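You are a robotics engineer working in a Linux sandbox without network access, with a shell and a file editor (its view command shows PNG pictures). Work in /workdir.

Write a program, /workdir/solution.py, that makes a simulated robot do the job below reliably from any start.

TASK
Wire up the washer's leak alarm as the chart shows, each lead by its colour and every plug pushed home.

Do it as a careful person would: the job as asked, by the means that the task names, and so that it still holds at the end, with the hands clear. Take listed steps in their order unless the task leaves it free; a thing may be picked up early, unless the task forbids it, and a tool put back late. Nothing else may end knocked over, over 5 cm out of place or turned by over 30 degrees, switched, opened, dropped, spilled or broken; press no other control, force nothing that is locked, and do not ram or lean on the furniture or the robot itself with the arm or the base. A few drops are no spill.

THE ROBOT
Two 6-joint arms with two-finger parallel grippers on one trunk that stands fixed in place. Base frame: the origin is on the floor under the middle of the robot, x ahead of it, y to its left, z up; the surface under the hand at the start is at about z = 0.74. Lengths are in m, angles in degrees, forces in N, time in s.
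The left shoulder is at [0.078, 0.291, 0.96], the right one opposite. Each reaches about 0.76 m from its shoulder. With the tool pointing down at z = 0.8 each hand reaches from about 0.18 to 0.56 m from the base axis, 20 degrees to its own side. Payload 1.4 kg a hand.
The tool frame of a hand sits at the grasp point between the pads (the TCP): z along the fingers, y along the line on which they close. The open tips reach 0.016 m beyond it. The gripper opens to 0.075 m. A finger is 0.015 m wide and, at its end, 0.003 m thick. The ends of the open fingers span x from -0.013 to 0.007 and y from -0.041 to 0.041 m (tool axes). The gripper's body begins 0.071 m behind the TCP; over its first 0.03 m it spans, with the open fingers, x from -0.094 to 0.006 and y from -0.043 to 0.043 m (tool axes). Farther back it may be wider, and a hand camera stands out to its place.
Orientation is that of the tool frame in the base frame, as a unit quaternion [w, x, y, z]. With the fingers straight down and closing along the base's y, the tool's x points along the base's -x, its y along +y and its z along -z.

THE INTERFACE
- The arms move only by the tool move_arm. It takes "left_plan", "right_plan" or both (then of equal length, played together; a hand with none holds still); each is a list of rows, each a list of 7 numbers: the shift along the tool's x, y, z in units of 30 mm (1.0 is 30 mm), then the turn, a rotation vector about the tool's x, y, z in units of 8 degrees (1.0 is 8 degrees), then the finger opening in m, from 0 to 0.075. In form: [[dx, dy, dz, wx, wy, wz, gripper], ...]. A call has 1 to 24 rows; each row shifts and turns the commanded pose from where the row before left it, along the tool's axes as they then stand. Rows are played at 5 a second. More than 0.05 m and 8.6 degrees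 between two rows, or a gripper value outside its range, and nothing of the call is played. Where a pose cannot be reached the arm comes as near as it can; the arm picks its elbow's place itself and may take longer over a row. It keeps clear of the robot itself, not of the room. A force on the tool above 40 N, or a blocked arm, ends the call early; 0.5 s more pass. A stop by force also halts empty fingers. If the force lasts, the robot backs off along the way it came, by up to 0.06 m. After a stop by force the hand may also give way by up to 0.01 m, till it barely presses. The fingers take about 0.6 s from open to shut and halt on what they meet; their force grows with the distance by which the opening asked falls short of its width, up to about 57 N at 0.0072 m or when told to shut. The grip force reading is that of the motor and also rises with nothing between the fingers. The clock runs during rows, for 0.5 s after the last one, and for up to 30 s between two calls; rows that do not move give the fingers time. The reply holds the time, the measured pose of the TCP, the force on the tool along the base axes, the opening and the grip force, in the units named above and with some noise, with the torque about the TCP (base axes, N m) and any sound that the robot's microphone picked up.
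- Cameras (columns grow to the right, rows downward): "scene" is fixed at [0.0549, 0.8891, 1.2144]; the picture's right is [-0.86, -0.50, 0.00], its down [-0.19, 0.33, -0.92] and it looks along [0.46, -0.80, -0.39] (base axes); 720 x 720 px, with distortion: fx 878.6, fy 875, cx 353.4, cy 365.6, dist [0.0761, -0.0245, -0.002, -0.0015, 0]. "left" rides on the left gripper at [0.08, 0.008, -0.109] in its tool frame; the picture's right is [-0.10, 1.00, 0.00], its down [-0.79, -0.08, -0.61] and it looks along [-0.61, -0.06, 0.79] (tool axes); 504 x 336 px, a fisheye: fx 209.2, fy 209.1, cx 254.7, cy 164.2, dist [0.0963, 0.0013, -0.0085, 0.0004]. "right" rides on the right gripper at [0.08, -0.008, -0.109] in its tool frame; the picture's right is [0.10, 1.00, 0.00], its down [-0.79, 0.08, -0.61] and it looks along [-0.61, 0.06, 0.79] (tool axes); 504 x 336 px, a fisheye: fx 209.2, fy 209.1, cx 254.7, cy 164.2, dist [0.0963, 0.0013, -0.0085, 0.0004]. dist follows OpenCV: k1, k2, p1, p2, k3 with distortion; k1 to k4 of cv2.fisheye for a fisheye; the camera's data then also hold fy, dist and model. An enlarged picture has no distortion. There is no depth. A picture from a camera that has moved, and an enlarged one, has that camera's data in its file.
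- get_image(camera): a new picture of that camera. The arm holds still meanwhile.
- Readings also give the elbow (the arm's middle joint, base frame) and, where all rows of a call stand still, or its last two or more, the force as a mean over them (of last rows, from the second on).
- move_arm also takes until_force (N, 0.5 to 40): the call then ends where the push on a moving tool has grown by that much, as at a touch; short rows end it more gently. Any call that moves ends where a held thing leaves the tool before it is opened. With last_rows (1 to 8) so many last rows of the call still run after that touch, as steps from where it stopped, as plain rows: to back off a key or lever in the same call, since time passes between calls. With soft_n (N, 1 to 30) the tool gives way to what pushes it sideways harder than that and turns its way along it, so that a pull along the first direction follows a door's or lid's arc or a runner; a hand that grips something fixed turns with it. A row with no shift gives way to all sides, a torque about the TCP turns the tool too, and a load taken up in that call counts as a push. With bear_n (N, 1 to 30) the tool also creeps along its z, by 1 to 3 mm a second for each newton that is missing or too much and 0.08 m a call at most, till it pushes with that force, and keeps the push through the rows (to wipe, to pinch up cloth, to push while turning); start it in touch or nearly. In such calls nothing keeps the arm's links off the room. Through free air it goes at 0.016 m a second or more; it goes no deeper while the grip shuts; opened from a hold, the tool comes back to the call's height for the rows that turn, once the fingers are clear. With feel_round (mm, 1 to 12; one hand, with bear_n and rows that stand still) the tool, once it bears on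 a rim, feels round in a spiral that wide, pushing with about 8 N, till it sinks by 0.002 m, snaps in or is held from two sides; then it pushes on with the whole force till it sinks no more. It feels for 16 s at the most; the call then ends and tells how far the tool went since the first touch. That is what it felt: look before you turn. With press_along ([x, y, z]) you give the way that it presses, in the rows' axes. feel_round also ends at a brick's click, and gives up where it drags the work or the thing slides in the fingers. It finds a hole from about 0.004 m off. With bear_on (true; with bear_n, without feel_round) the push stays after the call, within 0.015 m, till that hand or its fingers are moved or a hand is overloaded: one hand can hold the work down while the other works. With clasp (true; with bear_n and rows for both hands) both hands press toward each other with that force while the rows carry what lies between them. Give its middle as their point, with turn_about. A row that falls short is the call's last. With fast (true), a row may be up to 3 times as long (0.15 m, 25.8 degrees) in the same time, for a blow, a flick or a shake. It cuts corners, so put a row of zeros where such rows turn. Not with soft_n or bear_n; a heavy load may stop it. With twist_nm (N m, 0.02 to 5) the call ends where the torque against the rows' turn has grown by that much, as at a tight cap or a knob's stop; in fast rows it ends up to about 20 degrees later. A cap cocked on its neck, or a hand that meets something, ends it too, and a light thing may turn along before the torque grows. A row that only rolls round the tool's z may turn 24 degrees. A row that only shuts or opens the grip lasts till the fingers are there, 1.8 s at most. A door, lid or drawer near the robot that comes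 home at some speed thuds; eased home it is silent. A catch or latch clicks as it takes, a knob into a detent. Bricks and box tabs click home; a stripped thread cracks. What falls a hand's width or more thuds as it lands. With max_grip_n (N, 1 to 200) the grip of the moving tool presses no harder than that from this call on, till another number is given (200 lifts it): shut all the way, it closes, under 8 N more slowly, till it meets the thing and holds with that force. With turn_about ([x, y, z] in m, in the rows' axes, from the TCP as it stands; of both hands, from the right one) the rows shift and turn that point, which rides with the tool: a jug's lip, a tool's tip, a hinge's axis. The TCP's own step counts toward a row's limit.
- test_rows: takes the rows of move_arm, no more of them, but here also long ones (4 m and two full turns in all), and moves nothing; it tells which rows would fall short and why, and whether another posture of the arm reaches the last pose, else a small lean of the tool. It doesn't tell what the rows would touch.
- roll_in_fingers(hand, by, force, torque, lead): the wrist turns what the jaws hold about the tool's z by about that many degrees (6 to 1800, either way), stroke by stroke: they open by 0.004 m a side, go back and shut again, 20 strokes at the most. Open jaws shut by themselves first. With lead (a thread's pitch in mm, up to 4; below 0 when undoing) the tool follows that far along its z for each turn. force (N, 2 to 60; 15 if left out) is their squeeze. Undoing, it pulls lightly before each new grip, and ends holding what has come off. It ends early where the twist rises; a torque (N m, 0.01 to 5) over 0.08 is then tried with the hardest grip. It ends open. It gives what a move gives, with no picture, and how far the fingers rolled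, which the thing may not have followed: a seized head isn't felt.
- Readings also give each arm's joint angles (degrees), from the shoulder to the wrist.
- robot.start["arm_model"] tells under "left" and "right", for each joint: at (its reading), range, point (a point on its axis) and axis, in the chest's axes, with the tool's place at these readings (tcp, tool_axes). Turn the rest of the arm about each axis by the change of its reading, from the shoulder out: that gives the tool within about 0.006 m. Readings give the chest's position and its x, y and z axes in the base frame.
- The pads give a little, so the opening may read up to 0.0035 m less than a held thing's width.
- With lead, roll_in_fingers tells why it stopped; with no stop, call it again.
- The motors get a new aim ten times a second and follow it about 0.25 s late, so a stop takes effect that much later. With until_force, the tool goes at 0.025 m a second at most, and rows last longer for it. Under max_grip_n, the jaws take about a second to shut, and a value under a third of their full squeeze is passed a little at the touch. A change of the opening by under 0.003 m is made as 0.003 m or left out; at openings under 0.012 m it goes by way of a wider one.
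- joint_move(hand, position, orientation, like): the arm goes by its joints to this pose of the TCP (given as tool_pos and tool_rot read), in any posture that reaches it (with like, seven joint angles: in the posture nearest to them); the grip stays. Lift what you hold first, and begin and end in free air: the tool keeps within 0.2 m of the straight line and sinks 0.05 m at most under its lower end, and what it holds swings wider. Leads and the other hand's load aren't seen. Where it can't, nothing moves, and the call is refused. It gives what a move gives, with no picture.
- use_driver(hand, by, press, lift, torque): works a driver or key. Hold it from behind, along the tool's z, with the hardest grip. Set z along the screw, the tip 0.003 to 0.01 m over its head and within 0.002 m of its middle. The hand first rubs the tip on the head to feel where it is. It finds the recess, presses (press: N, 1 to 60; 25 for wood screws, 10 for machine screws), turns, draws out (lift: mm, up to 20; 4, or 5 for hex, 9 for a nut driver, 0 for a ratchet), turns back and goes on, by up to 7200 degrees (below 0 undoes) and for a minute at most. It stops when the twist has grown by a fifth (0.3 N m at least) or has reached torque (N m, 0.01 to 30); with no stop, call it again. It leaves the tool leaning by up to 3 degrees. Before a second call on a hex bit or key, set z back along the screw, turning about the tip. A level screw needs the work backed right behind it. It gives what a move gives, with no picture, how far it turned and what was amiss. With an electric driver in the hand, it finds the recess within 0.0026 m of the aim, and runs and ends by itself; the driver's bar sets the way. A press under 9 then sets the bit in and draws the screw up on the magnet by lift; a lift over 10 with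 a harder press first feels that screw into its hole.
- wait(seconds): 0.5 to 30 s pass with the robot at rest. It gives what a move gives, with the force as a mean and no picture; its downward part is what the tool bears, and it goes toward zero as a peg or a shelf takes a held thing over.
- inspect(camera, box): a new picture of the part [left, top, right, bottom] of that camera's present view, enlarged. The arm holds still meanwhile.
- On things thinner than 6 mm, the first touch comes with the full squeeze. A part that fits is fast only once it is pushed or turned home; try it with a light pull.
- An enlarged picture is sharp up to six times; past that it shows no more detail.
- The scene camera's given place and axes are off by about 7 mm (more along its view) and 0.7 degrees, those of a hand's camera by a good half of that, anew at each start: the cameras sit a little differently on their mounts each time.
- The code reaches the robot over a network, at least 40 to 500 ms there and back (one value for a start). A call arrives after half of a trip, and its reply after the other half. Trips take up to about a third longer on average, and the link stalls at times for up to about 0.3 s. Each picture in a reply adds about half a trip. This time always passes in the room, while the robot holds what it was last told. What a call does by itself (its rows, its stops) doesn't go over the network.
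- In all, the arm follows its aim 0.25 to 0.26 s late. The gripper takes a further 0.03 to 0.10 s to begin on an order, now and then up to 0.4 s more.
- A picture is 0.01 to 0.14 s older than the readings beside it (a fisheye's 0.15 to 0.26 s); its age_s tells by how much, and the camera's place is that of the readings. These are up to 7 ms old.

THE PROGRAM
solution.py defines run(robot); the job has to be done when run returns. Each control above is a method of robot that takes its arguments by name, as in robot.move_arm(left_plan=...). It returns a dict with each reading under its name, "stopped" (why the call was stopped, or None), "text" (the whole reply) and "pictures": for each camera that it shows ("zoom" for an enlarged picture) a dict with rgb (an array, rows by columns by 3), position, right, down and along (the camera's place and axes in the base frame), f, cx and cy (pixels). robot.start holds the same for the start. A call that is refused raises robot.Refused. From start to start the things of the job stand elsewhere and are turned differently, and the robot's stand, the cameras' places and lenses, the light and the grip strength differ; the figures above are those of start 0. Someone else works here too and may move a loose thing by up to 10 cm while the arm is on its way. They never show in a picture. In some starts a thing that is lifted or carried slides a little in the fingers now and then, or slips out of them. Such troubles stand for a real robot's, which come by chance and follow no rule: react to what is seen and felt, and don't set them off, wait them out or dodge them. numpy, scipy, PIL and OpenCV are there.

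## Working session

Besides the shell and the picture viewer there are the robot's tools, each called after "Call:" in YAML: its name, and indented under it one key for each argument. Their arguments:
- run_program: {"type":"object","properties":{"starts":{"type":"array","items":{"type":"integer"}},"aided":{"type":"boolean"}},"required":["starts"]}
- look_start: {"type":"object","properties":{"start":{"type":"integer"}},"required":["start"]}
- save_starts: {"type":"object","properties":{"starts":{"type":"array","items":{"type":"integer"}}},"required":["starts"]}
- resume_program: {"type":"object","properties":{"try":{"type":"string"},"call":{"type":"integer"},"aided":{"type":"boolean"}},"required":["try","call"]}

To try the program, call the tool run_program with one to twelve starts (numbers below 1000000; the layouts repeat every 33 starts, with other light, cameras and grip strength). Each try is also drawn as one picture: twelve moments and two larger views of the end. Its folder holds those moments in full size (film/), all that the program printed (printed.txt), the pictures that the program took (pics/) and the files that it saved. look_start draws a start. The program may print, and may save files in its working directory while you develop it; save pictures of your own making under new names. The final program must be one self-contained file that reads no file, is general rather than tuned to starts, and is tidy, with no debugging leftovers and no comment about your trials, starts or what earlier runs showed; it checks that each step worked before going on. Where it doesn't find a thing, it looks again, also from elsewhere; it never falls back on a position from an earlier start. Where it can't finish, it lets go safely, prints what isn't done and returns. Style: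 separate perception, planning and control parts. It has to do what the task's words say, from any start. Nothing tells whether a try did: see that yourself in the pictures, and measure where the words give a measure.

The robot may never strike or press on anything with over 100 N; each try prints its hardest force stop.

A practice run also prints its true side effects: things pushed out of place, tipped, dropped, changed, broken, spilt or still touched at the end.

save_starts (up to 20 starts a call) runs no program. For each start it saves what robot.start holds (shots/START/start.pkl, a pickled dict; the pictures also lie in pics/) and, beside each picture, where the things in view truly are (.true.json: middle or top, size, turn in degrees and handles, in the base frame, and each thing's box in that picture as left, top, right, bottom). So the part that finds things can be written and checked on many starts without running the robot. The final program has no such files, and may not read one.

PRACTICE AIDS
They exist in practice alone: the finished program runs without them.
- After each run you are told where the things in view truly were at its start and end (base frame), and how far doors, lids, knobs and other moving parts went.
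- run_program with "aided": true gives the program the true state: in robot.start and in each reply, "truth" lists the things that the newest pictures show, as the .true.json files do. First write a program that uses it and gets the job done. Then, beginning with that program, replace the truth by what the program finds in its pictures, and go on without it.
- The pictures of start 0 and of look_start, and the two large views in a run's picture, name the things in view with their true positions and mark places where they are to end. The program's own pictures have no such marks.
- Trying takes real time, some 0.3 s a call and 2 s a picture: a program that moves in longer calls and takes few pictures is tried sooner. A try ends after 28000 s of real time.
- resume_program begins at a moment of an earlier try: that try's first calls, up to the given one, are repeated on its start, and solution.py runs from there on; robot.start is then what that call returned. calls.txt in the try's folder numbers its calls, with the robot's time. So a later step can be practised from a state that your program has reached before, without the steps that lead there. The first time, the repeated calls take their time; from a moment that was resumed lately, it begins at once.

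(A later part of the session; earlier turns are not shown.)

```bash
cd /workdir && cat src/f_plan.py src/g_arm.py
```

```text
# ======================================================================================
# Planning: where to look, what to take and which way to go
# ======================================================================================

OPEN = 0.024  # the fingers' opening round a plug
HOVER = 0.045
GRIP_TILTS = np.radians([30, 36])
GRIP_SETBACK = 12.0 * MM  # of the fingertips from a plug's middle, so that the fingers stay off the housings
HARDEST_PUSH = 25.0
EASY_STRETCH = 0.47
TRUNK_FRONT = 0.15  # how far ahead of the base the hands have to stay when they are low
PLUG_WIDTHS = (0.0108, 0.0141)  # what the opening reads with a plug in the fingers
CABLE_WIDTHS = (0.0005, 0.0048)
SOCKET_SURROUNDINGS = np.array([(0, y, z) for y in (-0.12, 0.12) for z in (-0.02, 0.04)])

# Where to pinch a lead: a point, the direction towards the plug's pin, and how far behind the plug's middle it is.
Handle = namedtuple("Handle", "point yaw behind")
Grasp = namedtuple("Grasp", "hand handle yaw tilt")


def hand_points(opening, holding):
    """Points of the hand (finger frame) that must keep clear of things."""
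    levels = FINGER_CORNERS.reshape(-1, 4, 3) + [0, opening / MM / 2, 0]
    finger = np.linspace(levels[:-1], levels[1:], 4).reshape(-1, 3) * MM
    parts = [finger, finger * [1, -1, 1]] + [Solid(Pose(), part).lattice(0.025) for part in HAND_PARTS]
    if holding:
        parts.append(held_pose(-2.5 * MM, 15.5 * MM, GRIP_TILTS[0])(patch(range(-30, 15, 11), (5,))))
    return np.vstack(parts)


EMPTY_HAND, FULL_HAND = hand_points(OPEN, False), hand_points(2 * BODY_RADIUS * MM, True)


def pinch_pose(point, yaw, tilt, setback=GRIP_SETBACK):
    """The fingers astride a point, their lowest corner a plug's radius below it and set back from it."""
    axes = tool_axes(yaw, tilt)
    return Pose(axes, point - setback * heading(yaw) - BODY_RADIUS * MM * UP - axes @ FINGER_TIP)


def grasp_pose(grasp):
    return pinch_pose(grasp.handle.point, grasp.yaw, grasp.tilt, 2 * MM if grasp.handle.behind else GRIP_SETBACK)


def lying_hold(fingers, middle):
    """The pose, between fingers that stand on the table, of a plug that lies with its middle about there."""
    x, _, z = fingers.inv([*middle[:2], fingers(FINGER_TIP)[2] + BODY_RADIUS * MM])
    return held_pose(x, z, np.arcsin(-fingers.R[2, 0]))


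def setback_of(hold):
    """How far the fingertips are behind the middle of a held plug."""
    return -(hold.pose.inv(FINGER_TIP)[0] + BODY_LENGTH / 2 * MM)


def aiming(seat, hold, standoff, offset=(0, 0)):
    """The fingers' pose that puts a held plug's tip this far in front of a socket, and so much to its left and up."""
    return seat @ Pose(p=[-standoff - PIN_LENGTH[hold.colour] * MM, *offset]) @ hold.pose.inv


def stretch(hand, points, yaws, tilt):
    """Roughly how far the wrist is from the shoulder in many grasps at once; endless where the arm cannot be so."""
    wrist = points - (0.22 * np.sin(tilt) - 0.02) * heading(yaws) + (0.22 * np.cos(tilt) + 0.03) * UP
    away = wrist - hand.chain.points[1]
    distance = np.linalg.norm(away, axis=-1)
    possible = (distance > 0.17) & (distance < 0.525) & (np.abs(wrap(yaws - yaw_of(away))) < np.radians(85))
    return np.where(possible, distance, np.inf)


class Scene:
    """What is known of the work place."""

    def __init__(self, calibration):
        self.calibration, self.hands = calibration, calibration.hands
        self.chart, self.wiring = None, {}
        self.plugged = {}  # for each socket with a plug in it: whether that is known to be home
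        self.views = []  # of the table, the newest first
        self.snags = []  # points at which taking a lead went wrong or did not help
        self.missed_places = []  # to which a plug was brought in vain

    @property
    def board(self):
        return self.calibration.board

    def seat(self, socket, board=None):
        """The pose of a plug that is home in this socket."""
        return (board or self.board) @ Pose(p=[0, SOCKETS[socket].y * MM, 0])

    def sockets(self, colour, filled=False):
        return [socket for socket in self.wiring[colour] if (socket in self.plugged) == filled]

    def solids(self):
        board = self.board
        solids = [Solid(board, part) for part in BOARD_PARTS]
        solids += [Solid(self.seat(socket, board), [(-40, -7, -7), (0, 7, 7)]) for socket in self.plugged]
        return solids + ([Solid(self.chart, CHART_SOLID)] if self.chart else [])

    def clearance(self, poses, body=EMPTY_HAND):
        points = np.vstack([pose(body) for pose in poses])
        return min(solid.distance(points).min() for solid in self.solids())

    def bareness(self, points):
        """How bare the table was at these points when they were last seen (0 where never)."""
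        bare = np.zeros(points.shape[:-1])
        for view in self.views[::-1]:
            bare = np.where(view.at(view.shown, points) > 0.99, view.at(view.bare, points), bare)
        return bare

    def clutter(self, view, colour, handle):
        raised = [each for each in self.wiring if self.sockets(each, True)]
        return view.clutter(colour, handle.point, handle.yaw, 3.0 if handle.behind else BODY_RADIUS, raised)

    def trouble(self, plug, handle):
        """How ill-suited a place on a plug's lead is for the fingers."""
        snags = sum(np.linalg.norm(point - handle.point) < 0.025 for point in self.snags)
        return self.clutter(plug.view, plug.colour, handle) + 0.04 * snags

    def viewpoints(self, point, distances, elevations, yaw=0.0, hands=None):
        """Hands and joint readings that show a point below the fingers, the best first."""
        hands = hands or sorted(self.hands, key=lambda hand: np.linalg.norm(hand.chain.shoulder - point))
        for elevation in np.radians(elevations):
            for hand in hands:
                for distance in distances:
                    axes = tool_axes(yaw, np.radians(77) - elevation)
                    eye = point - distance * (np.cos(elevation) * heading(yaw) - np.sin(elevation) * UP)
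                    pose = Pose(axes, eye - axes @ hand.fingers.inv.p)
                    q = hand.posture(pose, 0.1, 48) if eye[0] > 0.16 else None
                    if q is not None and self.clearance([pose]) > 0.025:
                        yield hand, q

    def route(self, hand, q_from, q_to, holding=False):
        """Joint readings to pass through on a free way; a held lead stays low and goes round the board."""
        start, goal, board = hand.pose(q_from), hand.pose(q_to), self.board
        body = FULL_HAND if holding else EMPTY_HAND
        needed = min(0.025, self.clearance([start, goal], body) - 2 * MM)
        a, b = board.inv([start.p, goal.p])
        ways = [[]]
        if holding:
            side = max(a[1], 0.36) if a[1] > 0 else min(a[1], -0.435)
            if a[0] > -0.05:
                ways = [board([(min(b[0], -0.1), a[1], a[2])])] + ways
            ways += [board([(a[0] + dx, side, a[2] + dz), (min(b[0], -0.1), side, a[2] + dz)])
                     for dz in (0, 0.03, 0.06) for dx in (0, -0.05)]
        ways += [[(p[0] - back, p[1], max(p[2], TABLE_Z + height)) for p in (start.p, goal.p)]
                 for height in (0.11, 0.16, 0.22) for back in (0, 0.05, 0.1)]
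        for way in ways:
            lengths = np.cumsum(np.linalg.norm(np.diff([start.p, *way, goal.p], axis=0), axis=1)) + 1e-9
            blends = [q_from + share * (q_to - q_from) for share in lengths[:-1] / lengths[-1]]
            stops = [hand.solve(Pose(hand.pose(q).R, p), q) for q, p in zip(blends, way)] + [q_to]
            if any(q is None for q in stops):
                continue
            poses = [hand.pose(q) for pair in zip([q_from] + stops, stops) for q in hand.line(*pair, 0.02)]
            if self.clearance(poses, body) >= needed:
                return stops
        return None

    def can_grasp(self, grasp):
        pose = grasp_pose(grasp)
        poses = [pose, pose.shifted(HOVER / 2 * UP), pose.shifted(HOVER * UP)]
        return (all(grasp.hand.posture(each, 0.12, 27) is not None
                    for each in (poses[0], poses[2], pose.shifted(0.008 * (heading(grasp.yaw) - UP))))
                and self.clearance(poses) > 5 * MM and pose(EMPTY_HAND)[:, 0].min() > TRUNK_FRONT)

    def can_push(self, hand, socket, tilt):
        seat = self.seat(socket)
        middle = seat([-BODY_LENGTH / 2 * MM, 0, 0])
        q = hand.posture(pinch_pose(middle, yaw_of(seat.R[:, 0]), tilt), 0.3, 55)
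        return q is not None and hand.chain.allows(q + hand.strain(q, middle, HARDEST_PUSH * seat.R[:, 0]), 0.1)

    def crossing(self, plug, plugs, socket):
        """How much a lead's ends would have to cross each other if this plug went first, and to this socket."""
        others = [other for other in self.sockets(plug.colour) if other != socket]
        if not others:
            return 0.0
        mate = next((other for other in plugs if other is not plug), plug)
        own, mate = self.board.inv([plug.middle, mate.middle])[:, 1]
        here, there = SOCKETS[socket].y * MM, SOCKETS[others[0]].y * MM
        return 0.7 * ramp((here - mate) * np.sign(there - here), -0.02, 0.08) + 0.3 * ((mate - own) * (mate - here) < 0)

    def plan_connection(self, plugs, most_trouble):
        """The best way to take one of these plugs to a socket: a grasp and the socket; or None."""
        options = []
        for plug in plugs:
            handle = body_of(plug)
            trouble = self.trouble(plug, handle)
            for socket in self.sockets(plug.colour) if trouble <= most_trouble and plug.score else ():
                place = self.seat(socket).p
                cost = 3 * trouble + self.crossing(plug, plugs, socket) + np.linalg.norm(place - plug.middle)
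                options += [(cost + 2 * (tilt - GRIP_TILTS[0]) + abs(place[1] - hand.chain.shoulder[1]),
                             Grasp(hand, handle, plug.yaw, tilt), socket)
                            for hand in self.hands for tilt in GRIP_TILTS]
        for _, grasp, socket in sorted(options, key=lambda option: option[0]):
            if self.can_grasp(grasp) and self.can_push(grasp.hand, socket, grasp.tilt):
                return grasp, socket
        return None

    def slack(self, colour, points, behind=0.0):
        """Whether a lead's other end, if plugged in, lets a handle go to these points without a tug."""
        distances = [np.linalg.norm(points - self.seat(socket)([-0.05, 0, 0]), axis=1)
                     for socket in self.sockets(colour, True)]
        return np.max([np.zeros(len(points))] + distances, 0) < max(CABLE_LENGTH - behind - 0.1, 0.01)

    def resting_places(self, colour):
        """Points on the table to which a plug of this colour can be brought."""
        places = self.board(np.array([(x, y, -SOCKET_HEIGHT + BODY_RADIUS) for x in range(-220, 121, 20)
                                      for y in range(-500, 461, 20) if x < -75 or not -430 < y < 350]) * MM)
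        return places[(places[:, 0] > 0.31) & self.slack(colour, places)]

    def plan_shift(self, plugs):
        """How to bring one of these plugs to a better place: a grasp, where it ends, and that place; or None."""
        options = []
        for plug in plugs:
            places = self.resting_places(plug.colour)
            places = places[np.linalg.norm(places - plug.middle, axis=1) > 0.035]
            goals = [(hand, self.seat(socket).p) for hand, socket in product(self.hands, self.sockets(plug.colour))
                     if self.can_push(hand, socket, GRIP_TILTS[0])]
            crowding = 1 - self.bareness(places[:, None] + patch(range(-30, 31, 5), range(3, 39, 5))).mean(1)
            in_vain = sum(np.linalg.norm(places - place, axis=1) < 0.04 for place in self.missed_places)
            drawback = 8 * crowding + 0.3 * in_vain + 0.4 * self.awkwardness(places, plug.yaw, goals)
            for handle in handles_of(plug):
                base, grasps = drawback + 4 * self.trouble(plug, handle) + 1.5 * handle.behind, list(self.grasps_of(handle))
                for ends, turns, yaws in outcomes(handle, plug, places):
                    cost = (base + 1.5 * np.linalg.norm(ends - handle.point, axis=1) + 0.05 * np.abs(turns)
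                            + 0.15 * np.abs(wrap(yaws)) + self.awkwardness(places, yaws, goals))
                    cost[(ends[:, 0] < 0.3) | ~self.slack(plug.colour, ends, handle.behind)] = np.inf
                    for grasp, effort in grasps:
                        total = np.where(stretch(grasp.hand, ends, grasp.yaw + turns, grasp.tilt) < EASY_STRETCH,
                                         cost + effort, np.inf)
                        best = total.argmin()
                        options.append((total[best], grasp, ends[best], turns[best], places[best]))
        for cost, grasp, end, turn, place in sorted(options, key=lambda option: option[0])[:400]:
            final = grasp._replace(handle=grasp.handle._replace(point=end), yaw=grasp.yaw + turn)
            if cost < np.inf and self.can_grasp(grasp) and self.can_grasp(final):
                return grasp, final, place
        return None

    def grasps_of(self, handle):
        """Ways to pinch a handle, each with what it costs. A cable may also run slantwise between the fingers."""
        turns = [(0.0, 0.0), (np.pi, 0.1)] + [(turn, 0.5) for turn in (-0.7, 0.7, -2.45, 2.45) if handle.behind]
        for hand, (turn, cost), tilt in product(self.hands, turns, np.radians([15, 30, 37])):
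            needed = stretch(hand, handle.point, handle.yaw + turn, tilt)
            if needed < np.inf:
                yield Grasp(hand, handle, handle.yaw + turn, tilt), cost + 0.3 * tilt + 25 * max(needed - EASY_STRETCH, 0)

    def awkwardness(self, places, yaws, goals):
        """How far plugs at these places are from being easily taken, by one of the goals' hands, to its socket."""
        return np.min([np.linalg.norm(places - goal, axis=1) + (stretch(hand, places, yaws, GRIP_TILTS[0]) > 0.48)
                       for hand, goal in goals] + [np.full(len(places), 9.0)], 0)


def body_of(plug):
    return Handle(plug.middle, plug.yaw, 0.0)


def handles_of(plug):
    """The places where this plug's lead may be pinched."""
    if plug.score:
        yield body_of(plug)
    cable = plug.view.trace(plug.colour, plug.middle - 0.02 * heading(plug.yaw), plug.yaw + np.pi, 0.23)
    for k in range(4, len(cable) - 2, 2):
        yield Handle(cable[k], yaw_of(cable[k - 2] - cable[k + 2]), 0.02 + 5 * MM * k)


def outcomes(handle, plug, places):
    """Ways to bring a plug to each of these places: where the handle goes, its turn, and the plug's heading there.

    A plug follows a handle close behind it rigidly, and trails after one that is farther off.
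    """
    if handle.behind < 0.065:
        for turn in np.radians(np.arange(-60, 61, 30) if handle.behind else np.arange(-150, 151, 30)):
            turns = np.full(len(places), turn)
            yield places + rot(UP * turn) @ (handle.point - plug.middle), turns, plug.yaw + turns
    else:
        trailing = yaw_of(plug.middle - places)
        pulled = np.linalg.norm(places - plug.middle, axis=1)
        yaws = trailing + wrap(plug.yaw - trailing) * np.exp(-pulled / 0.08)
        yield places - handle.behind * heading(trailing), np.clip(wrap(trailing - handle.yaw), -1.2, 1.2), yaws
# ======================================================================================
# Control
# ======================================================================================

ROW_SHIFT, ROW_TURN, MOST_ROWS = 0.03, np.radians(8), 24
WIDE_OPEN = 0.075
MOST_SAG = np.radians(1.5)
FRICTION = np.radians([0.17, 0.75, 0.4, 0.5, 0.4, 0.35])  # how far a joint trails its command


class Setback(Exception):
    """A step did not work out; the job goes on from a new look."""


class Stopped(Setback):
    """The robot ended a move early."""


class Missed(Setback):
    """A held plug is not in its socket."""


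class Arm:
    """Moves one arm in terms of its joint readings and takes its pictures."""

    def __init__(self, robot, side):
        self.robot, self.side = robot, side
        self.hand = Hand(robot.start, side)
        self.chain, self.sounds = self.hand.chain, []
        self.note(robot.start)
        self.aim, self.opening = self.q, WIDE_OPEN
        self.sag, self.friction = np.zeros(6), FRICTION.copy()
        self.lens = Picture(robot.start["pictures"][side])
        self.gain = white_balance(self.lens)

    @property
    def pose(self):
        return self.hand.pose(self.q)

    @property
    def snapped(self):
        return self.sounds[-1:] == ["snap"]

    def note(self, reply):
        q = np.radians(np.array(reply[self.side + "_joint angles"])[JOINTS])
        pose, slopes = self.chain.slopes(q)
        self.q = q + np.linalg.pinv(slopes[3:]) @ (np.array(reply[self.side + "_tool_pos"]) - pose.p)
        self.width = reply[self.side + "_gripper_width"]

    def call(self, control, **arguments):
        """Uses one of the robot's controls and notes what was heard meanwhile."""
        try:
            reply = control(**arguments)
        except self.robot.Refused as refusal:
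            raise Setback(f"the robot refused: {refusal}") from refusal
        for line in reply["text"].splitlines():
            if line.startswith("heard"):
                self.sounds += re.findall("snap|pop", line.replace("click", "snap"))
        return reply

    def rows(self, path):
        """The rows that lead the command through these joint angles, with the angles reached by each."""
        rows, q, pose = [], self.aim, self.chain.pose(self.aim)
        for goal in path:
            whole = self.chain.pose(goal).minus(pose)
            count = int(max(np.linalg.norm(whole[3:]) / 0.046, np.linalg.norm(whole[:3]) / ROW_TURN)) + 1
            for q_next in np.linspace(q, goal, count + 1)[1:]:
                following = self.chain.pose(q_next)
                step = pose.inv @ following
                rows.append((np.r_[step.p / ROW_SHIFT, rotvec(step.R) / ROW_TURN, self.opening].tolist(), q_next))
                q, pose = q_next, following
        return rows

    def follow(self, path):
        """Plays the commands. Raises Stopped if the robot ends the move early."""
        rows = self.rows(path)
        for first in range(0, len(rows), MOST_ROWS):
            part = rows[first:first + MOST_ROWS]
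            reply = self.call(self.robot.move_arm, **{self.side + "_plan": [row for row, _ in part]})
            self.note(reply)
            self.aim = part[-1][1]
            if reply["stopped"]:
                self.restart("now the measured one" in reply["stopped"])
                raise Stopped(reply["stopped"].split(";")[0])

    def restart(self, known):
        """Makes the command equal to where the arm is."""
        self.aim = self.q
        if not known:
            pose, like = self.chain.pose(self.q), np.insert(np.degrees(self.q), 2, 0.0)
            self.note(self.call(self.robot.joint_move, hand=self.side, position=pose.p.tolist(), like=like.tolist(),
                                orientation=np.roll(Rotation.from_matrix(pose.R).as_quat(), 1).tolist()))

    def lead(self, q_from, q_to):
        """How far the command has to run ahead for the joints to come from one place to the other."""
        change = q_to - q_from
        return np.where(np.abs(change) > np.radians(0.07), self.sag + self.friction * np.sign(change),
                        np.clip(self.aim - self.q, self.sag - self.friction, self.sag + self.friction))

    def move(self, goals, step=0.035, rest=0, free=True):
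        """Goes in straight lines through these joint readings; free says that nothing is touched at the end."""
        path = [self.q]
        for goal in goals:
            path += self.hand.line(path[-1], goal, step)
        commands = [b + self.lead(a, b) for a, b in zip(path, path[1:])]
        before, way = self.q, np.sign(path[-1] - path[-2])
        self.follow(commands + commands[-1:] * rest)
        lag = self.aim - self.q
        if free and np.abs(lag - self.sag).max() > np.radians(6):
            self.restart(False)
            raise Setback(f"the {self.side} arm did not get where it was sent")
        if free:
            moved = np.abs(self.q - before) > np.radians(0.25)
            surprise = np.where(moved, lag - self.sag - self.friction * way, 0.0)
            self.friction = np.clip(self.friction + 0.1 * surprise * way, 0.4 * FRICTION, 2.5 * FRICTION)
            sag = np.clip(self.sag + 0.5 * surprise, lag - 1.3 * self.friction, lag + 1.3 * self.friction)
            self.sag = np.clip(sag, -MOST_SAG, MOST_SAG)

    def joints(self, pose):
        q = self.hand.solve(pose, self.q, 0.02)
        if q is None:
            q = self.hand.solve(pose, None, 0.02)
        if q is None:
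            raise Setback(f"a place is out of the {self.side} arm's reach")
        return q

    def reach(self, *poses, **options):
        self.move([self.joints(pose) for pose in poses], **options)

    def settle(self, pose, tolerance, tries=4, step=0.012):
        """Corrects until the fingers are within tolerance (along the base axes) of the pose."""
        for _ in range(tries):
            if (np.abs(self.pose.p - pose.p) < tolerance).all():
                break
            self.reach(pose, step=step, rest=1)

    def press(self, steps, point, direction):
        """Passes through poses, each with a force along a direction at a point of the finger frame."""
        commands, q = [], self.q
        for pose, force in steps:
            before, q = q, self.joints(pose)
            commands.append(q + self.sag + self.friction * np.sign(q - before) * (force == 0)
                            + self.hand.strain(q, pose(point), force * direction))
        if not all(self.chain.allows(command, 0.0) for command in commands):
            raise Setback(f"the {self.side} arm cannot press so hard there")
        self.follow(commands)

    def grip(self, opening):
        if opening and not self.opening:
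            with suppress(Stopped):
                self.follow([self.q] * 2)  # the robot forgets a pending push as the fingers open
            self.aim = self.q
        self.opening = opening
        for _ in range(3):
            with suppress(Stopped):
                return self.follow([self.aim] * 2)
        raise Setback(f"the {self.side} fingers are hindered")

    def look(self, points=None, margin=4):
        """An enlarged picture that shows these points (base frame) as far as possible, or else the whole view."""
        height, width = self.lens.rgb.shape[:2]
        box = [0, 0, width, height]
        if points is not None:
            uv = self.lens.pixels(self.hand.camera(self.q).inv(points))
            low, high = np.clip([uv.min(0) - margin, uv.max(0) + margin], 0, [width, height])
            half = np.minimum(np.maximum((high - low) / 2, max(42, 0.2 * (high - low).max())), [width / 2, height / 2])
            middle = np.clip((low + high) / 2, half, [width, height] - half)
            box = [int(v) for v in np.r_[middle - half, middle + half]]
        picture = Picture(self.call(self.robot.inspect, camera=self.side, box=box)["pictures"]["zoom"])
        picture.q = self.chain.solve(picture.read @ self.hand.mount.inv, self.q, -1.0)
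        picture.pose = self.hand.camera(picture.q)
        picture.balanced = balanced(picture.rgb, self.gain)
        picture.fingers, picture.opening = self.hand.fingers, self.width
        return picture
```

Call:
run_program:
  starts: [4,10,11,12,13,14]
  aided: true

```text
start 4: the program ran to its end; ended at 1979 s after 1548 calls; force stops 1, the hardest at 40 N; side effects: none; picture: runs/039_start4/film.png
truly, at the start (base frame, m): blue lead middle [0.361, 0.125, 0.743]; blue plug middle [0.477, 0.162, 0.747], turned -94.0 degrees; blue plug middle [0.468, 0.07, 0.747], turned -96.0 degrees; red lead middle [0.646, 0.507, 0.743]; red plug middle [0.763, 0.477, 0.747], turned -126.0 degrees; red plug middle [0.709, 0.403, 0.747], turned -126.0 degrees; yellow lead middle [0.276, 0.071, 0.743]; yellow plug middle [0.398, 0.059, 0.747], turned -114.0 degrees; yellow plug middle [0.354, -0.018, 0.747], turned -118.0 degrees; green lead middle [0.366, 0.17, 0.744]; green plug middle [0.483, 0.196, 0.747], turned -97.0 degrees; green plug middle [0.472, 0.114, 0.747], turned -100.0 degrees; black lead middle [0.394, -0.332, 0.743]; black plug middle [0.498, -0.274, 0.747], turned -83.0 degrees; black plug middle [0.508, -0.365, 0.747], turned -83.0 degrees
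truly, at the end (base frame, m): blue lead middle [0.483, 0.186, 0.775]; blue plug middle [0.524, 0.331, 0.778], turned -88.0 degrees; blue plug middle [0.523, 0.185, 0.778], turned -88.0 degrees; red lead middle [0.415, 0.196, 0.76]; red plug middle [0.524, 0.25, 0.778], turned -90.0 degrees; red plug middle [0.524, 0.146, 0.778], turned -90.0 degrees; yellow lead middle [0.417, 0.036, 0.757]; yellow plug middle [0.524, 0.106, 0.778], turned -90.0 degrees; yellow plug middle [0.524, -0.037, 0.778], turned -90.0 degrees; green lead middle [0.481, -0.027, 0.779]; green plug middle [0.523, -0.192, 0.778], turned 90.0 degrees; green plug middle [0.524, 0.066, 0.778], turned 89.0 degrees; black lead middle [0.415, -0.05, 0.769]; black plug middle [0.522, 0.026, 0.779], turned -89.0 degrees; black plug middle [0.521, -0.115, 0.777], turned -90.0 degrees
pushes 16!, 13!, 16!, 20!, 13!, 16!, 16!, 16!, 16!, 16!, home 10 | shift green | left arm did not get where it was sent | shift green | Trying again: stopped in row 9 (right hand):  | right arm did not get where it was sent | right arm did not get where it was sent | shift red | fingers did not get a clean hold | shift green | right arm did not get where it was sent | shift red | right arm did not get where it was sent | right arm did not get where it was sent |

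start 10: the program ran to its end; ended at 1482 s after 980 calls; force stops 0; side effects: none; picture: runs/039_start10/film.png
truly, at the start (base frame, m): blue lead middle [0.314, 0.145, 0.743]; blue plug middle [0.427, 0.189, 0.747], turned -91.0 degrees; blue plug middle [0.425, 0.097, 0.747], turned -91.0 degrees; red lead middle [0.406, 0.298, 0.743]; red plug middle [0.469, 0.401, 0.747], turned -54.0 degrees; red plug middle [0.523, 0.327, 0.747], turned -54.0 degrees; yellow lead middle [0.249, -0.042, 0.744]; yellow plug middle [0.366, -0.028, 0.747], turned -105.0 degrees; yellow plug middle [0.348, -0.117, 0.747], turned -106.0 degrees; green lead middle [0.319, -0.027, 0.743]; green plug middle [0.433, 0.013, 0.747], turned -93.0 degrees; green plug middle [0.428, -0.079, 0.747], turned -93.0 degrees; black lead middle [0.496, -0.374, 0.743]; black plug middle [0.623, -0.367, 0.747], turned -122.0 degrees; black plug middle [0.575, -0.445, 0.747], turned -121.0 degrees
truly, at the end (base frame, m): blue lead middle [0.37, 0.162, 0.756]; blue plug middle [0.474, 0.232, 0.778], turned -90.0 degrees; blue plug middle [0.474, 0.086, 0.778], turned -90.0 degrees; red lead middle [0.369, 0.099, 0.772]; red plug middle [0.474, 0.046, 0.778], turned -90.0 degrees; red plug middle [0.474, 0.15, 0.778], turned 90.0 degrees; yellow lead middle [0.367, -0.065, 0.758]; yellow plug middle [0.474, 0.006, 0.778], turned -90.0 degrees; yellow plug middle [0.474, -0.137, 0.778], turned -90.0 degrees; green lead middle [0.384, -0.163, 0.762]; green plug middle [0.474, -0.034, 0.778], turned -90.0 degrees; green plug middle [0.474, -0.293, 0.778], turned -90.0 degrees; black lead middle [0.372, -0.137, 0.774]; black plug middle [0.472, -0.215, 0.777],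 turned 90.0 degrees; black plug middle [0.472, -0.074, 0.778], turned -90.0 degrees
pushes 16!, 16!, 20!, 16!, 13!, 16!, 20!, 20!, 16!, 16!, home 10 | right arm did not get where it was sent | green plug came out of the sensor socket | shift red | fingers did not get a clean hold | shift red | fingers did not get a clean hold | shift red | shift red | All leads are plugged in as the chart shows.

start 11: the program ran to its end; ended at 17 s after 10 calls; force stops 0; side effects: none; picture: runs/039_start11/film.png
truly, at the start (base frame, m): blue lead middle [0.308, 0.303, 0.744]; blue plug middle [0.436, 0.307, 0.747], turned -105.0 degrees; blue plug middle [0.392, 0.224, 0.747], turned -110.0 degrees; red lead middle [0.56, 0.474, 0.743]; red plug middle [0.652, 0.543, 0.747], turned -69.0 degrees; red plug middle [0.684, 0.457, 0.747], turned -69.0 degrees; yellow lead middle [0.285, 0.055, 0.743]; yellow plug middle [0.4, 0.092, 0.747], turned -94.0 degrees; yellow plug middle [0.393, 0.001, 0.747], turned -94.0 degrees; green lead middle [0.362, 0.242, 0.743]; green plug middle [0.483, 0.235, 0.747], turned -115.0 degrees; green plug middle [0.441, 0.152, 0.747], turned -116.0 degrees; black lead middle [0.51, -0.359, 0.743]; black plug middle [0.586, -0.268, 0.747], turned -62.0 degrees; black plug middle [0.629, -0.349, 0.747], turned -62.0 degrees
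truly, at the end (base frame, m): blue lead middle [0.308, 0.303, 0.744]; blue plug middle [0.436, 0.307, 0.747], turned -105.0 degrees; blue plug middle [0.392, 0.224, 0.747], turned -110.0 degrees; red lead middle [0.56, 0.474, 0.743]; red plug middle [0.652, 0.543, 0.747], turned -69.0 degrees; red plug middle [0.684, 0.457, 0.747], turned -69.0 degrees; yellow lead middle [0.285, 0.055, 0.743]; yellow plug middle [0.4, 0.092, 0.747], turned -94.0 degrees; yellow plug middle [0.393, 0.001, 0.747], turned -94.0 degrees; green lead middle [0.362, 0.242, 0.743]; green plug middle [0.483, 0.235, 0.747], turned -115.0 degrees; green plug middle [0.441, 0.152, 0.747], turned -116.0 degrees; black lead middle [0.51, -0.359, 0.743]; black plug middle [0.586, -0.268, 0.747], turned -62.0 degrees; black plug middle [0.629, -0.349, 0.747], turned -62.0 degrees
pushes  home 0 | right camera did not find the board | right camera did not find the board | Stopped: the right camera did not find the bo | Not done: no lead is plugged in.

start 12: the program ran to its end; ended at 699 s after 554 calls; force stops 0; side effects: none; picture: runs/039_start12/film.png
truly, at the start (base frame, m): blue lead middle [0.303, 0.214, 0.743]; blue plug middle [0.396, 0.291, 0.747], turned -73.0 degrees; blue plug middle [0.423, 0.203, 0.747], turned -73.0 degrees; red lead middle [0.441, 0.48, 0.743]; red plug middle [0.536, 0.554, 0.747], turned -75.0 degrees; red plug middle [0.561, 0.465, 0.747], turned -75.0 degrees; yellow lead middle [0.256, -0.112, 0.743]; yellow plug middle [0.35, -0.036, 0.747], turned -73.0 degrees; yellow plug middle [0.376, -0.124, 0.747], turned -73.0 degrees; green lead middle [0.285, 0.101, 0.743]; green plug middle [0.398, 0.145, 0.747], turned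 -91.0 degrees; green plug middle [0.396, 0.053, 0.747], turned -91.0 degrees; black lead middle [0.517, -0.345, 0.743]; black plug middle [0.604, -0.264, 0.747], turned -70.0 degrees; black plug middle [0.636, -0.35, 0.747], turned -70.0 degrees
truly, at the end (base frame, m): blue lead middle [0.367, 0.256, 0.756]; blue plug middle [0.474, 0.332, 0.778], turned -90.0 degrees; blue plug middle [0.474, 0.186, 0.778], turned -90.0 degrees; red lead middle [0.367, 0.206, 0.772]; red plug middle [0.474, 0.146, 0.778], turned -90.0 degrees; red plug middle [0.473, 0.25, 0.778], turned 89.0 degrees; yellow lead middle [0.367, 0.033, 0.758]; yellow plug middle [0.474, 0.106, 0.778], turned -90.0 degrees; yellow plug middle [0.474, -0.037, 0.778], turned -90.0 degrees; green lead middle [0.385, -0.063, 0.76]; green plug middle [0.474, 0.066, 0.778], turned -90.0 degrees; green plug middle [0.474, -0.193, 0.778], turned -90.0 degrees; black lead middle [0.371, -0.057, 0.769]; black plug middle [0.472, -0.115, 0.778], turned 89.0 degrees; black plug middle [0.472, 0.026, 0.778], turned -90.0 degrees
pushes 16!, 16!, 13!, 16!, 13!, 16!, 13!, 16!, 16!, 13!, home 10 | shift red | shift black | All leads are plugged in as the chart shows.

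start 13: the program ran to its end; ended at 855 s after 634 calls; force stops 0; side effects: none; picture: runs/039_start13/film.png
truly, at the start (base frame, m): blue lead middle [0.259, 0.172, 0.743]; blue plug middle [0.369, 0.223, 0.747], turned -87.0 degrees; blue plug middle [0.373, 0.131, 0.747], turned -87.0 degrees; red lead middle [0.5, 0.377, 0.743]; red plug middle [0.596, 0.445, 0.747], turned -74.0 degrees; red plug middle [0.621, 0.356, 0.747], turned -74.0 degrees; yellow lead middle [0.247, -0.188, 0.743]; yellow plug middle [0.325, -0.096, 0.747], turned -63.0 degrees; yellow plug middle [0.367, -0.178, 0.747], turned -63.0 degrees; green lead middle [0.311, 0.064, 0.743]; green plug middle [0.432, 0.067, 0.747], turned -111.0 degrees; green plug middle [0.399, -0.018, 0.747], turned -111.0 degrees; black lead middle [0.457, -0.38, 0.743]; black plug middle [0.575, -0.36, 0.747], turned -103.0 degrees; black plug middle [0.553, -0.45, 0.747], turned -103.0 degrees
truly, at the end (base frame, m): blue lead middle [0.385, 0.209, 0.76]; blue plug middle [0.474, 0.136, 0.778], turned -90.0 degrees; blue plug middle [0.474, 0.282, 0.778], turned -90.0 degrees; red lead middle [0.366, 0.148, 0.771]; red plug middle [0.474, 0.096, 0.778], turned -90.0 degrees; red plug middle [0.474, 0.2, 0.778], turned 90.0 degrees; yellow lead middle [0.377, -0.048, 0.763]; yellow plug middle [0.474, 0.056, 0.778], turned -90.0 degrees; yellow plug middle [0.474, -0.087, 0.778], turned -90.0 degrees; green lead middle [0.386, -0.105, 0.763]; green plug middle [0.474, 0.016, 0.778], turned -89.0 degrees; green plug middle [0.474, -0.243, 0.778], turned -90.0 degrees; black lead middle [0.369, -0.076, 0.758]; black plug middle [0.471, -0.024, 0.778], turned -90.0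 degrees; black plug middle [0.472, -0.165, 0.778], turned -91.0 degrees
pushes 13!, 13!, 13!, 13!, 13!, 13!, 16!, 20!, 20!, 13!, home 10 | left arm did not get where it was sent | left arm did not get where it was sent | shift red | shift black | shift yellow | shift yellow | All leads are plugged in as the chart shows.

start 14: the program ran to its end; ended at 746 s after 571 calls; force stops 0; side effects: none; picture: runs/039_start14/film.png
truly, at the start (base frame, m): blue lead middle [0.316, 0.242, 0.743]; blue plug middle [0.418, 0.307, 0.747], turned -80.0 degrees; blue plug middle [0.434, 0.217, 0.747], turned -80.0 degrees; red lead middle [0.514, 0.505, 0.743]; red plug middle [0.634, 0.521, 0.747], turned -105.0 degrees; red plug middle [0.61, 0.432, 0.747], turned -105.0 degrees; yellow lead middle [0.249, 0.007, 0.744]; yellow plug middle [0.359, 0.056, 0.747], turned -86.0 degrees; yellow plug middle [0.363, -0.035, 0.747], turned -88.0 degrees; green lead middle [0.276, 0.029, 0.743]; green plug middle [0.367, 0.099, 0.747], turned -81.0 degrees; green plug middle [0.4, 0.012, 0.747], turned -75.0 degrees; black lead middle [0.544, -0.374, 0.743]; black plug middle [0.63, -0.293, 0.747], turned -69.0 degrees; black plug middle [0.662, -0.379, 0.747], turned -69.0 degrees
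truly, at the end (base frame, m): blue lead middle [0.367, 0.261, 0.758]; blue plug middle [0.474, 0.332, 0.778], turned -90.0 degrees; blue plug middle [0.474, 0.186, 0.778], turned -90.0 degrees; red lead middle [0.368, 0.207, 0.776]; red plug middle [0.473, 0.146, 0.778], turned -90.0 degrees; red plug middle [0.474, 0.25, 0.778], turned 89.0 degrees; yellow lead middle [0.367, 0.03, 0.759]; yellow plug middle [0.473, 0.106, 0.778], turned -90.0 degrees; yellow plug middle [0.474, -0.037, 0.778], turned -90.0 degrees; green lead middle [0.384, -0.061, 0.761]; green plug middle [0.474, 0.066, 0.778], turned -90.0 degrees; green plug middle [0.473, -0.193, 0.778], turned -91.0 degrees; black lead middle [0.366, -0.046, 0.759]; black plug middle [0.472, 0.026, 0.778], turned -89.0 degrees; black plug middle [0.472, -0.115, 0.778], turned -90.0 degrees
pushes 13!, 16!, 16!, 16!, 13!, 16!, 13!, 13!, 13!, 16!, home 10 | shift red | All leads are plugged in as the chart shows.
```

```bash
cd /workdir && cat runs/039_start11/log.txt | cut -c1-200; cat runs/039_start11/calls.txt | cut -c1-200; ls runs/039_start11/pics
```

```text
[2 p1]   fit_fingers [ 1.9 -4.2 18. ]
[5 p2]   fit_fingers [-0.5 -2.4  9.1]
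[9 p4]   locate_face 37 marks [' siren', 'sensor', ' power', 'siren', 'attery', 'sensor'] e 0.58
[9 p4] PRINT Trying again: the right camera did not find the board
[9 p4] PRINT Trying again: the right camera did not find the board
[9 p4] PRINT Stopped: the right camera did not find the board
[10 p4] PRINT Not done: no lead is plugged in.
1 2.4 s move_arm
2 2.4 s inspect
3 4.8 s move_arm
4 6.4 s move_arm
5 6.5 s inspect
6 8.9 s move_arm
7 8.9 s inspect
8 12.8 s move_arm
9 12.8 s inspect
10 16.9 s move_arm
000_left.json
000_left.png
000_right.json
000_right.png
000_scene.json
000_scene.png
002_zoom.json
002_zoom.png
006_zoom.json
006_zoom.png
008_zoom.json
008_zoom.png
011_zoom.json
011_zoom.png
```

```bash
cd /workdir && for r in 039_start13 039_start10 039_start4; do echo == $r; grep -B4 "did not get where" runs/$r/log.txt | cut -c1-210; done
```

```text
== 039_start13
[116 p43]    TRUE [0.324, -0.094, 0.747] yaw 27.0 tilt 90 [0.74, 0.754]
[116 p44]   fit_held [-22.9  -0.1  27.3] -28.8 from [-22.2   0.   27.9] -30.2 q 1.00 1.00 0.73 dtip [ 0.2 -0.1  1.2]
[116 p44]    hold [-22.8  -0.2  28.1] -30.2 moved [ 0.6 -0.2  0.1] setback 13.4 [26.8 -0. ]
[118 p44]   ROBOT move_arm  ["left hand out of reach, approached as far as the arm can: row 2 (row 2: the arm would meet the robot's body; short by 0.007 m and 0.0 degrees)"]
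[119 p44] PRINT Trying again: the left arm did not get where it was sent
--
[223 p76]    TRUE [0.327, -0.098, 0.747] yaw 26.0 tilt 90 [0.739, 0.755]
[223 p77]   fit_held [-22.4  -0.3  26.5] -28.0 from [-21.4   0.   27.5] -30.1 q 1.00 0.80 0.67 dtip [ 0.3 -0.3  1.8]
[223 p77]    hold [-22.1  -0.3  27.7] -30.1 moved [ 0.6 -0.3  0.1] setback 12.5 [26.1 -0. ]
[225 p77]   ROBOT move_arm  ["left hand out of reach, approached as far as the arm can: row 2 (row 2: the arm would meet the robot's body; short by 0.004 m and 0.0 degrees)"]
[226 p77] PRINT Trying again: the left arm did not get where it was sent
== 039_start10
[137 p55]    TRUE [0.349, -0.114, 0.747] yaw -17.0 tilt 90 [0.74, 0.754]
[137 p56]   fit_held [-18.8  -0.1  27.1] -29.3 from [-19.7   0.   26.6] -30.5 q 1.00 1.00 0.82 dtip [-0.5 -0.1 -0.6]
[137 p56]    hold [-17.4  -0.2  25.8] -30.5 moved [-2.4 -0.2 -0.5] setback 7.5 [-17.3  -0. ]
[139 p56]   ROBOT move_arm  ["right hand out of reach, approached as far as the arm can: row 2 (row 2: the arm would meet the robot's body; short by 0.009 m and 0.0 degrees)"]
[140 p56] PRINT Trying again: the right arm did not get where it was sent
== 039_start4
[332 p130] shift ===== green left [0.445 0.158] yaw 48 tilt 15 behind 0.060 TO [ 0.39  -0.084] yaw -12  plug [ 0.45 -0.1 ]
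[336 p131]   settle [ 1.4 -0.1 -0.1] [-0.  -0.1 -0.2]
[340 p132]   touch -2:2.5/1.6 -6:-0.1/3.7 -10:-0.6/4.7 fwd 1.7
[341 p132]   grip w 1.9 z 19.8 F [-3.0, 1.1, 7.1]
[345 p132] PRINT Trying again: the left arm did not get where it was sent
--
[381 p138]   grip w 11.6 z 17.9 F [-1.3, -0.7, 2.7]
[382 p138]    TRUE [0.476, 0.019, 0.767] yaw 156.0 tilt 97 [0.754, 0.779]
[382 p139]   fit_held [-21.1  -0.1  28.8] -37.0 from [-21.7   0.   27.6] -30.1 q 0.11 0.67 0.42 dtip [-0.  -0.1 -2.9]
[382 p139]    hold [-21.7   0.   27.6] -30.1 moved [0. 0. 0.] setback 12.2 [-27.9  -0. ]
[386 p139] PRINT Trying again: the right arm did not get where it was sent
--
[401 p142]   grip w 12.2 z 17.5 F [-1.8, -1.5, 4.8]
[402 p142]    TRUE [0.429, -0.117, 0.747] yaw 165.0 tilt 90 [0.737, 0.757]
[402 p143]   fit_held [-22.2  -0.1  26.6] -28.5 from [-21.3   0.   27.5] -30.3 q 1.00 1.00 0.73 dtip [ 0.4 -0.1  1.6]
[402 p143]    hold [-22.1  -0.1  27.7] -30.3 moved [ 0.8 -0.1  0.2] setback 12.6 [-15.  -0.]
[407 p143] PRINT Trying again: the right arm did not get where it was sent
--
[601 p209]   fit_held [-21.5  -0.1  25.3] -30.2 from [-21.4  -0.   25.3] -30.4 q 1.00 1.00 0.71 dtip [ 0.  -0.1  0.1]
[601 p209]    hold [-22.9   0.1  27.6] -30.4 moved [ 0.  -0.1  0. ] setback 13.2 [ 3.2 -1.4]
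[602 p210]   locate_face 6 marks ['sensor'] e 0.42
[602 p210]   sight_seat front [-30.   36.9   9.7] tip [37.6 10.1] yp [ 3.  -1.8]
[604 p210] PRINT Trying again: the right arm did not get where it was sent
--
[741 p260]   fit_held [-20.4   0.   26. ] -27.9 from [-20.4   0.   26. ] -27.7 q 1.00 1.00 0.75 dtip [ 0.  0. -0.]
[741 p260]    hold [-19.5   0.   26.4] -30.3 moved [0.  0.  0.1] setback 9.7 [ 2.9 -1.1]
[742 p261]   locate_face 8 marks ['sensor', 'sensor'] e 0.64
[742 p261]   sight_seat front [-28.6  31.6   9.9] tip [32.3 10.2] yp [ 2.7 -1.3]
[744 p261] PRINT Trying again: the right arm did not get where it was sent
--
[764 p266]   fit_held [-20.6   0.1  26.1] -27.6 from [-20.5   0.1  26.1] -27.1 q 1.00 1.00 0.79 dtip [ 0.   0.1 -0.1]
[764 p266]    hold [-19.4   0.1  26.3] -30.3 moved [0.  0.1 0.3] setback 9.5 [ 2.4 -1.3]
[765 p267]   locate_face 9 marks ['sensor', 'sensor'] e 1.38
[765 p267]   sight_seat front [-28.   27.6   7.4] tip [28.2  7.8] yp [ 2.3 -1.5]
[767 p267] PRINT Trying again: the right arm did not get where it was sent
--
[826 p280]    hold [-20.8  -0.1  27. ] -30.3 moved [ 0.  -0.  -0.1] setback 11.1 [3.1 0.4]
[827 p281]   locate_face 10 marks ['sensor', 'sensor'] e 1.22
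[827 p281]   sight_seat front [-13.3  23.9   3. ] tip [24.6  2.9] yp [3.2 0.1]
[827 p281]   draw_back 0.6 setback 10.5
[831 p281] PRINT Trying again: the right arm did not get where it was sent
--
[879 p293]    hold [-22.3  -0.1  27.6] -30.2 moved [0.  0.  0.1] setback 12.7 [3.2 0.3]
[880 p294]   locate_face 8 marks [] e 0.80
[880 p294]   sight_seat front [-13.   22.2   2.4] tip [22.9  2.3] yp [2.9 0.2]
[880 p294]   draw_back 1.0 setback 11.8
[885 p294] PRINT Trying again: the right arm did not get where it was sent
```

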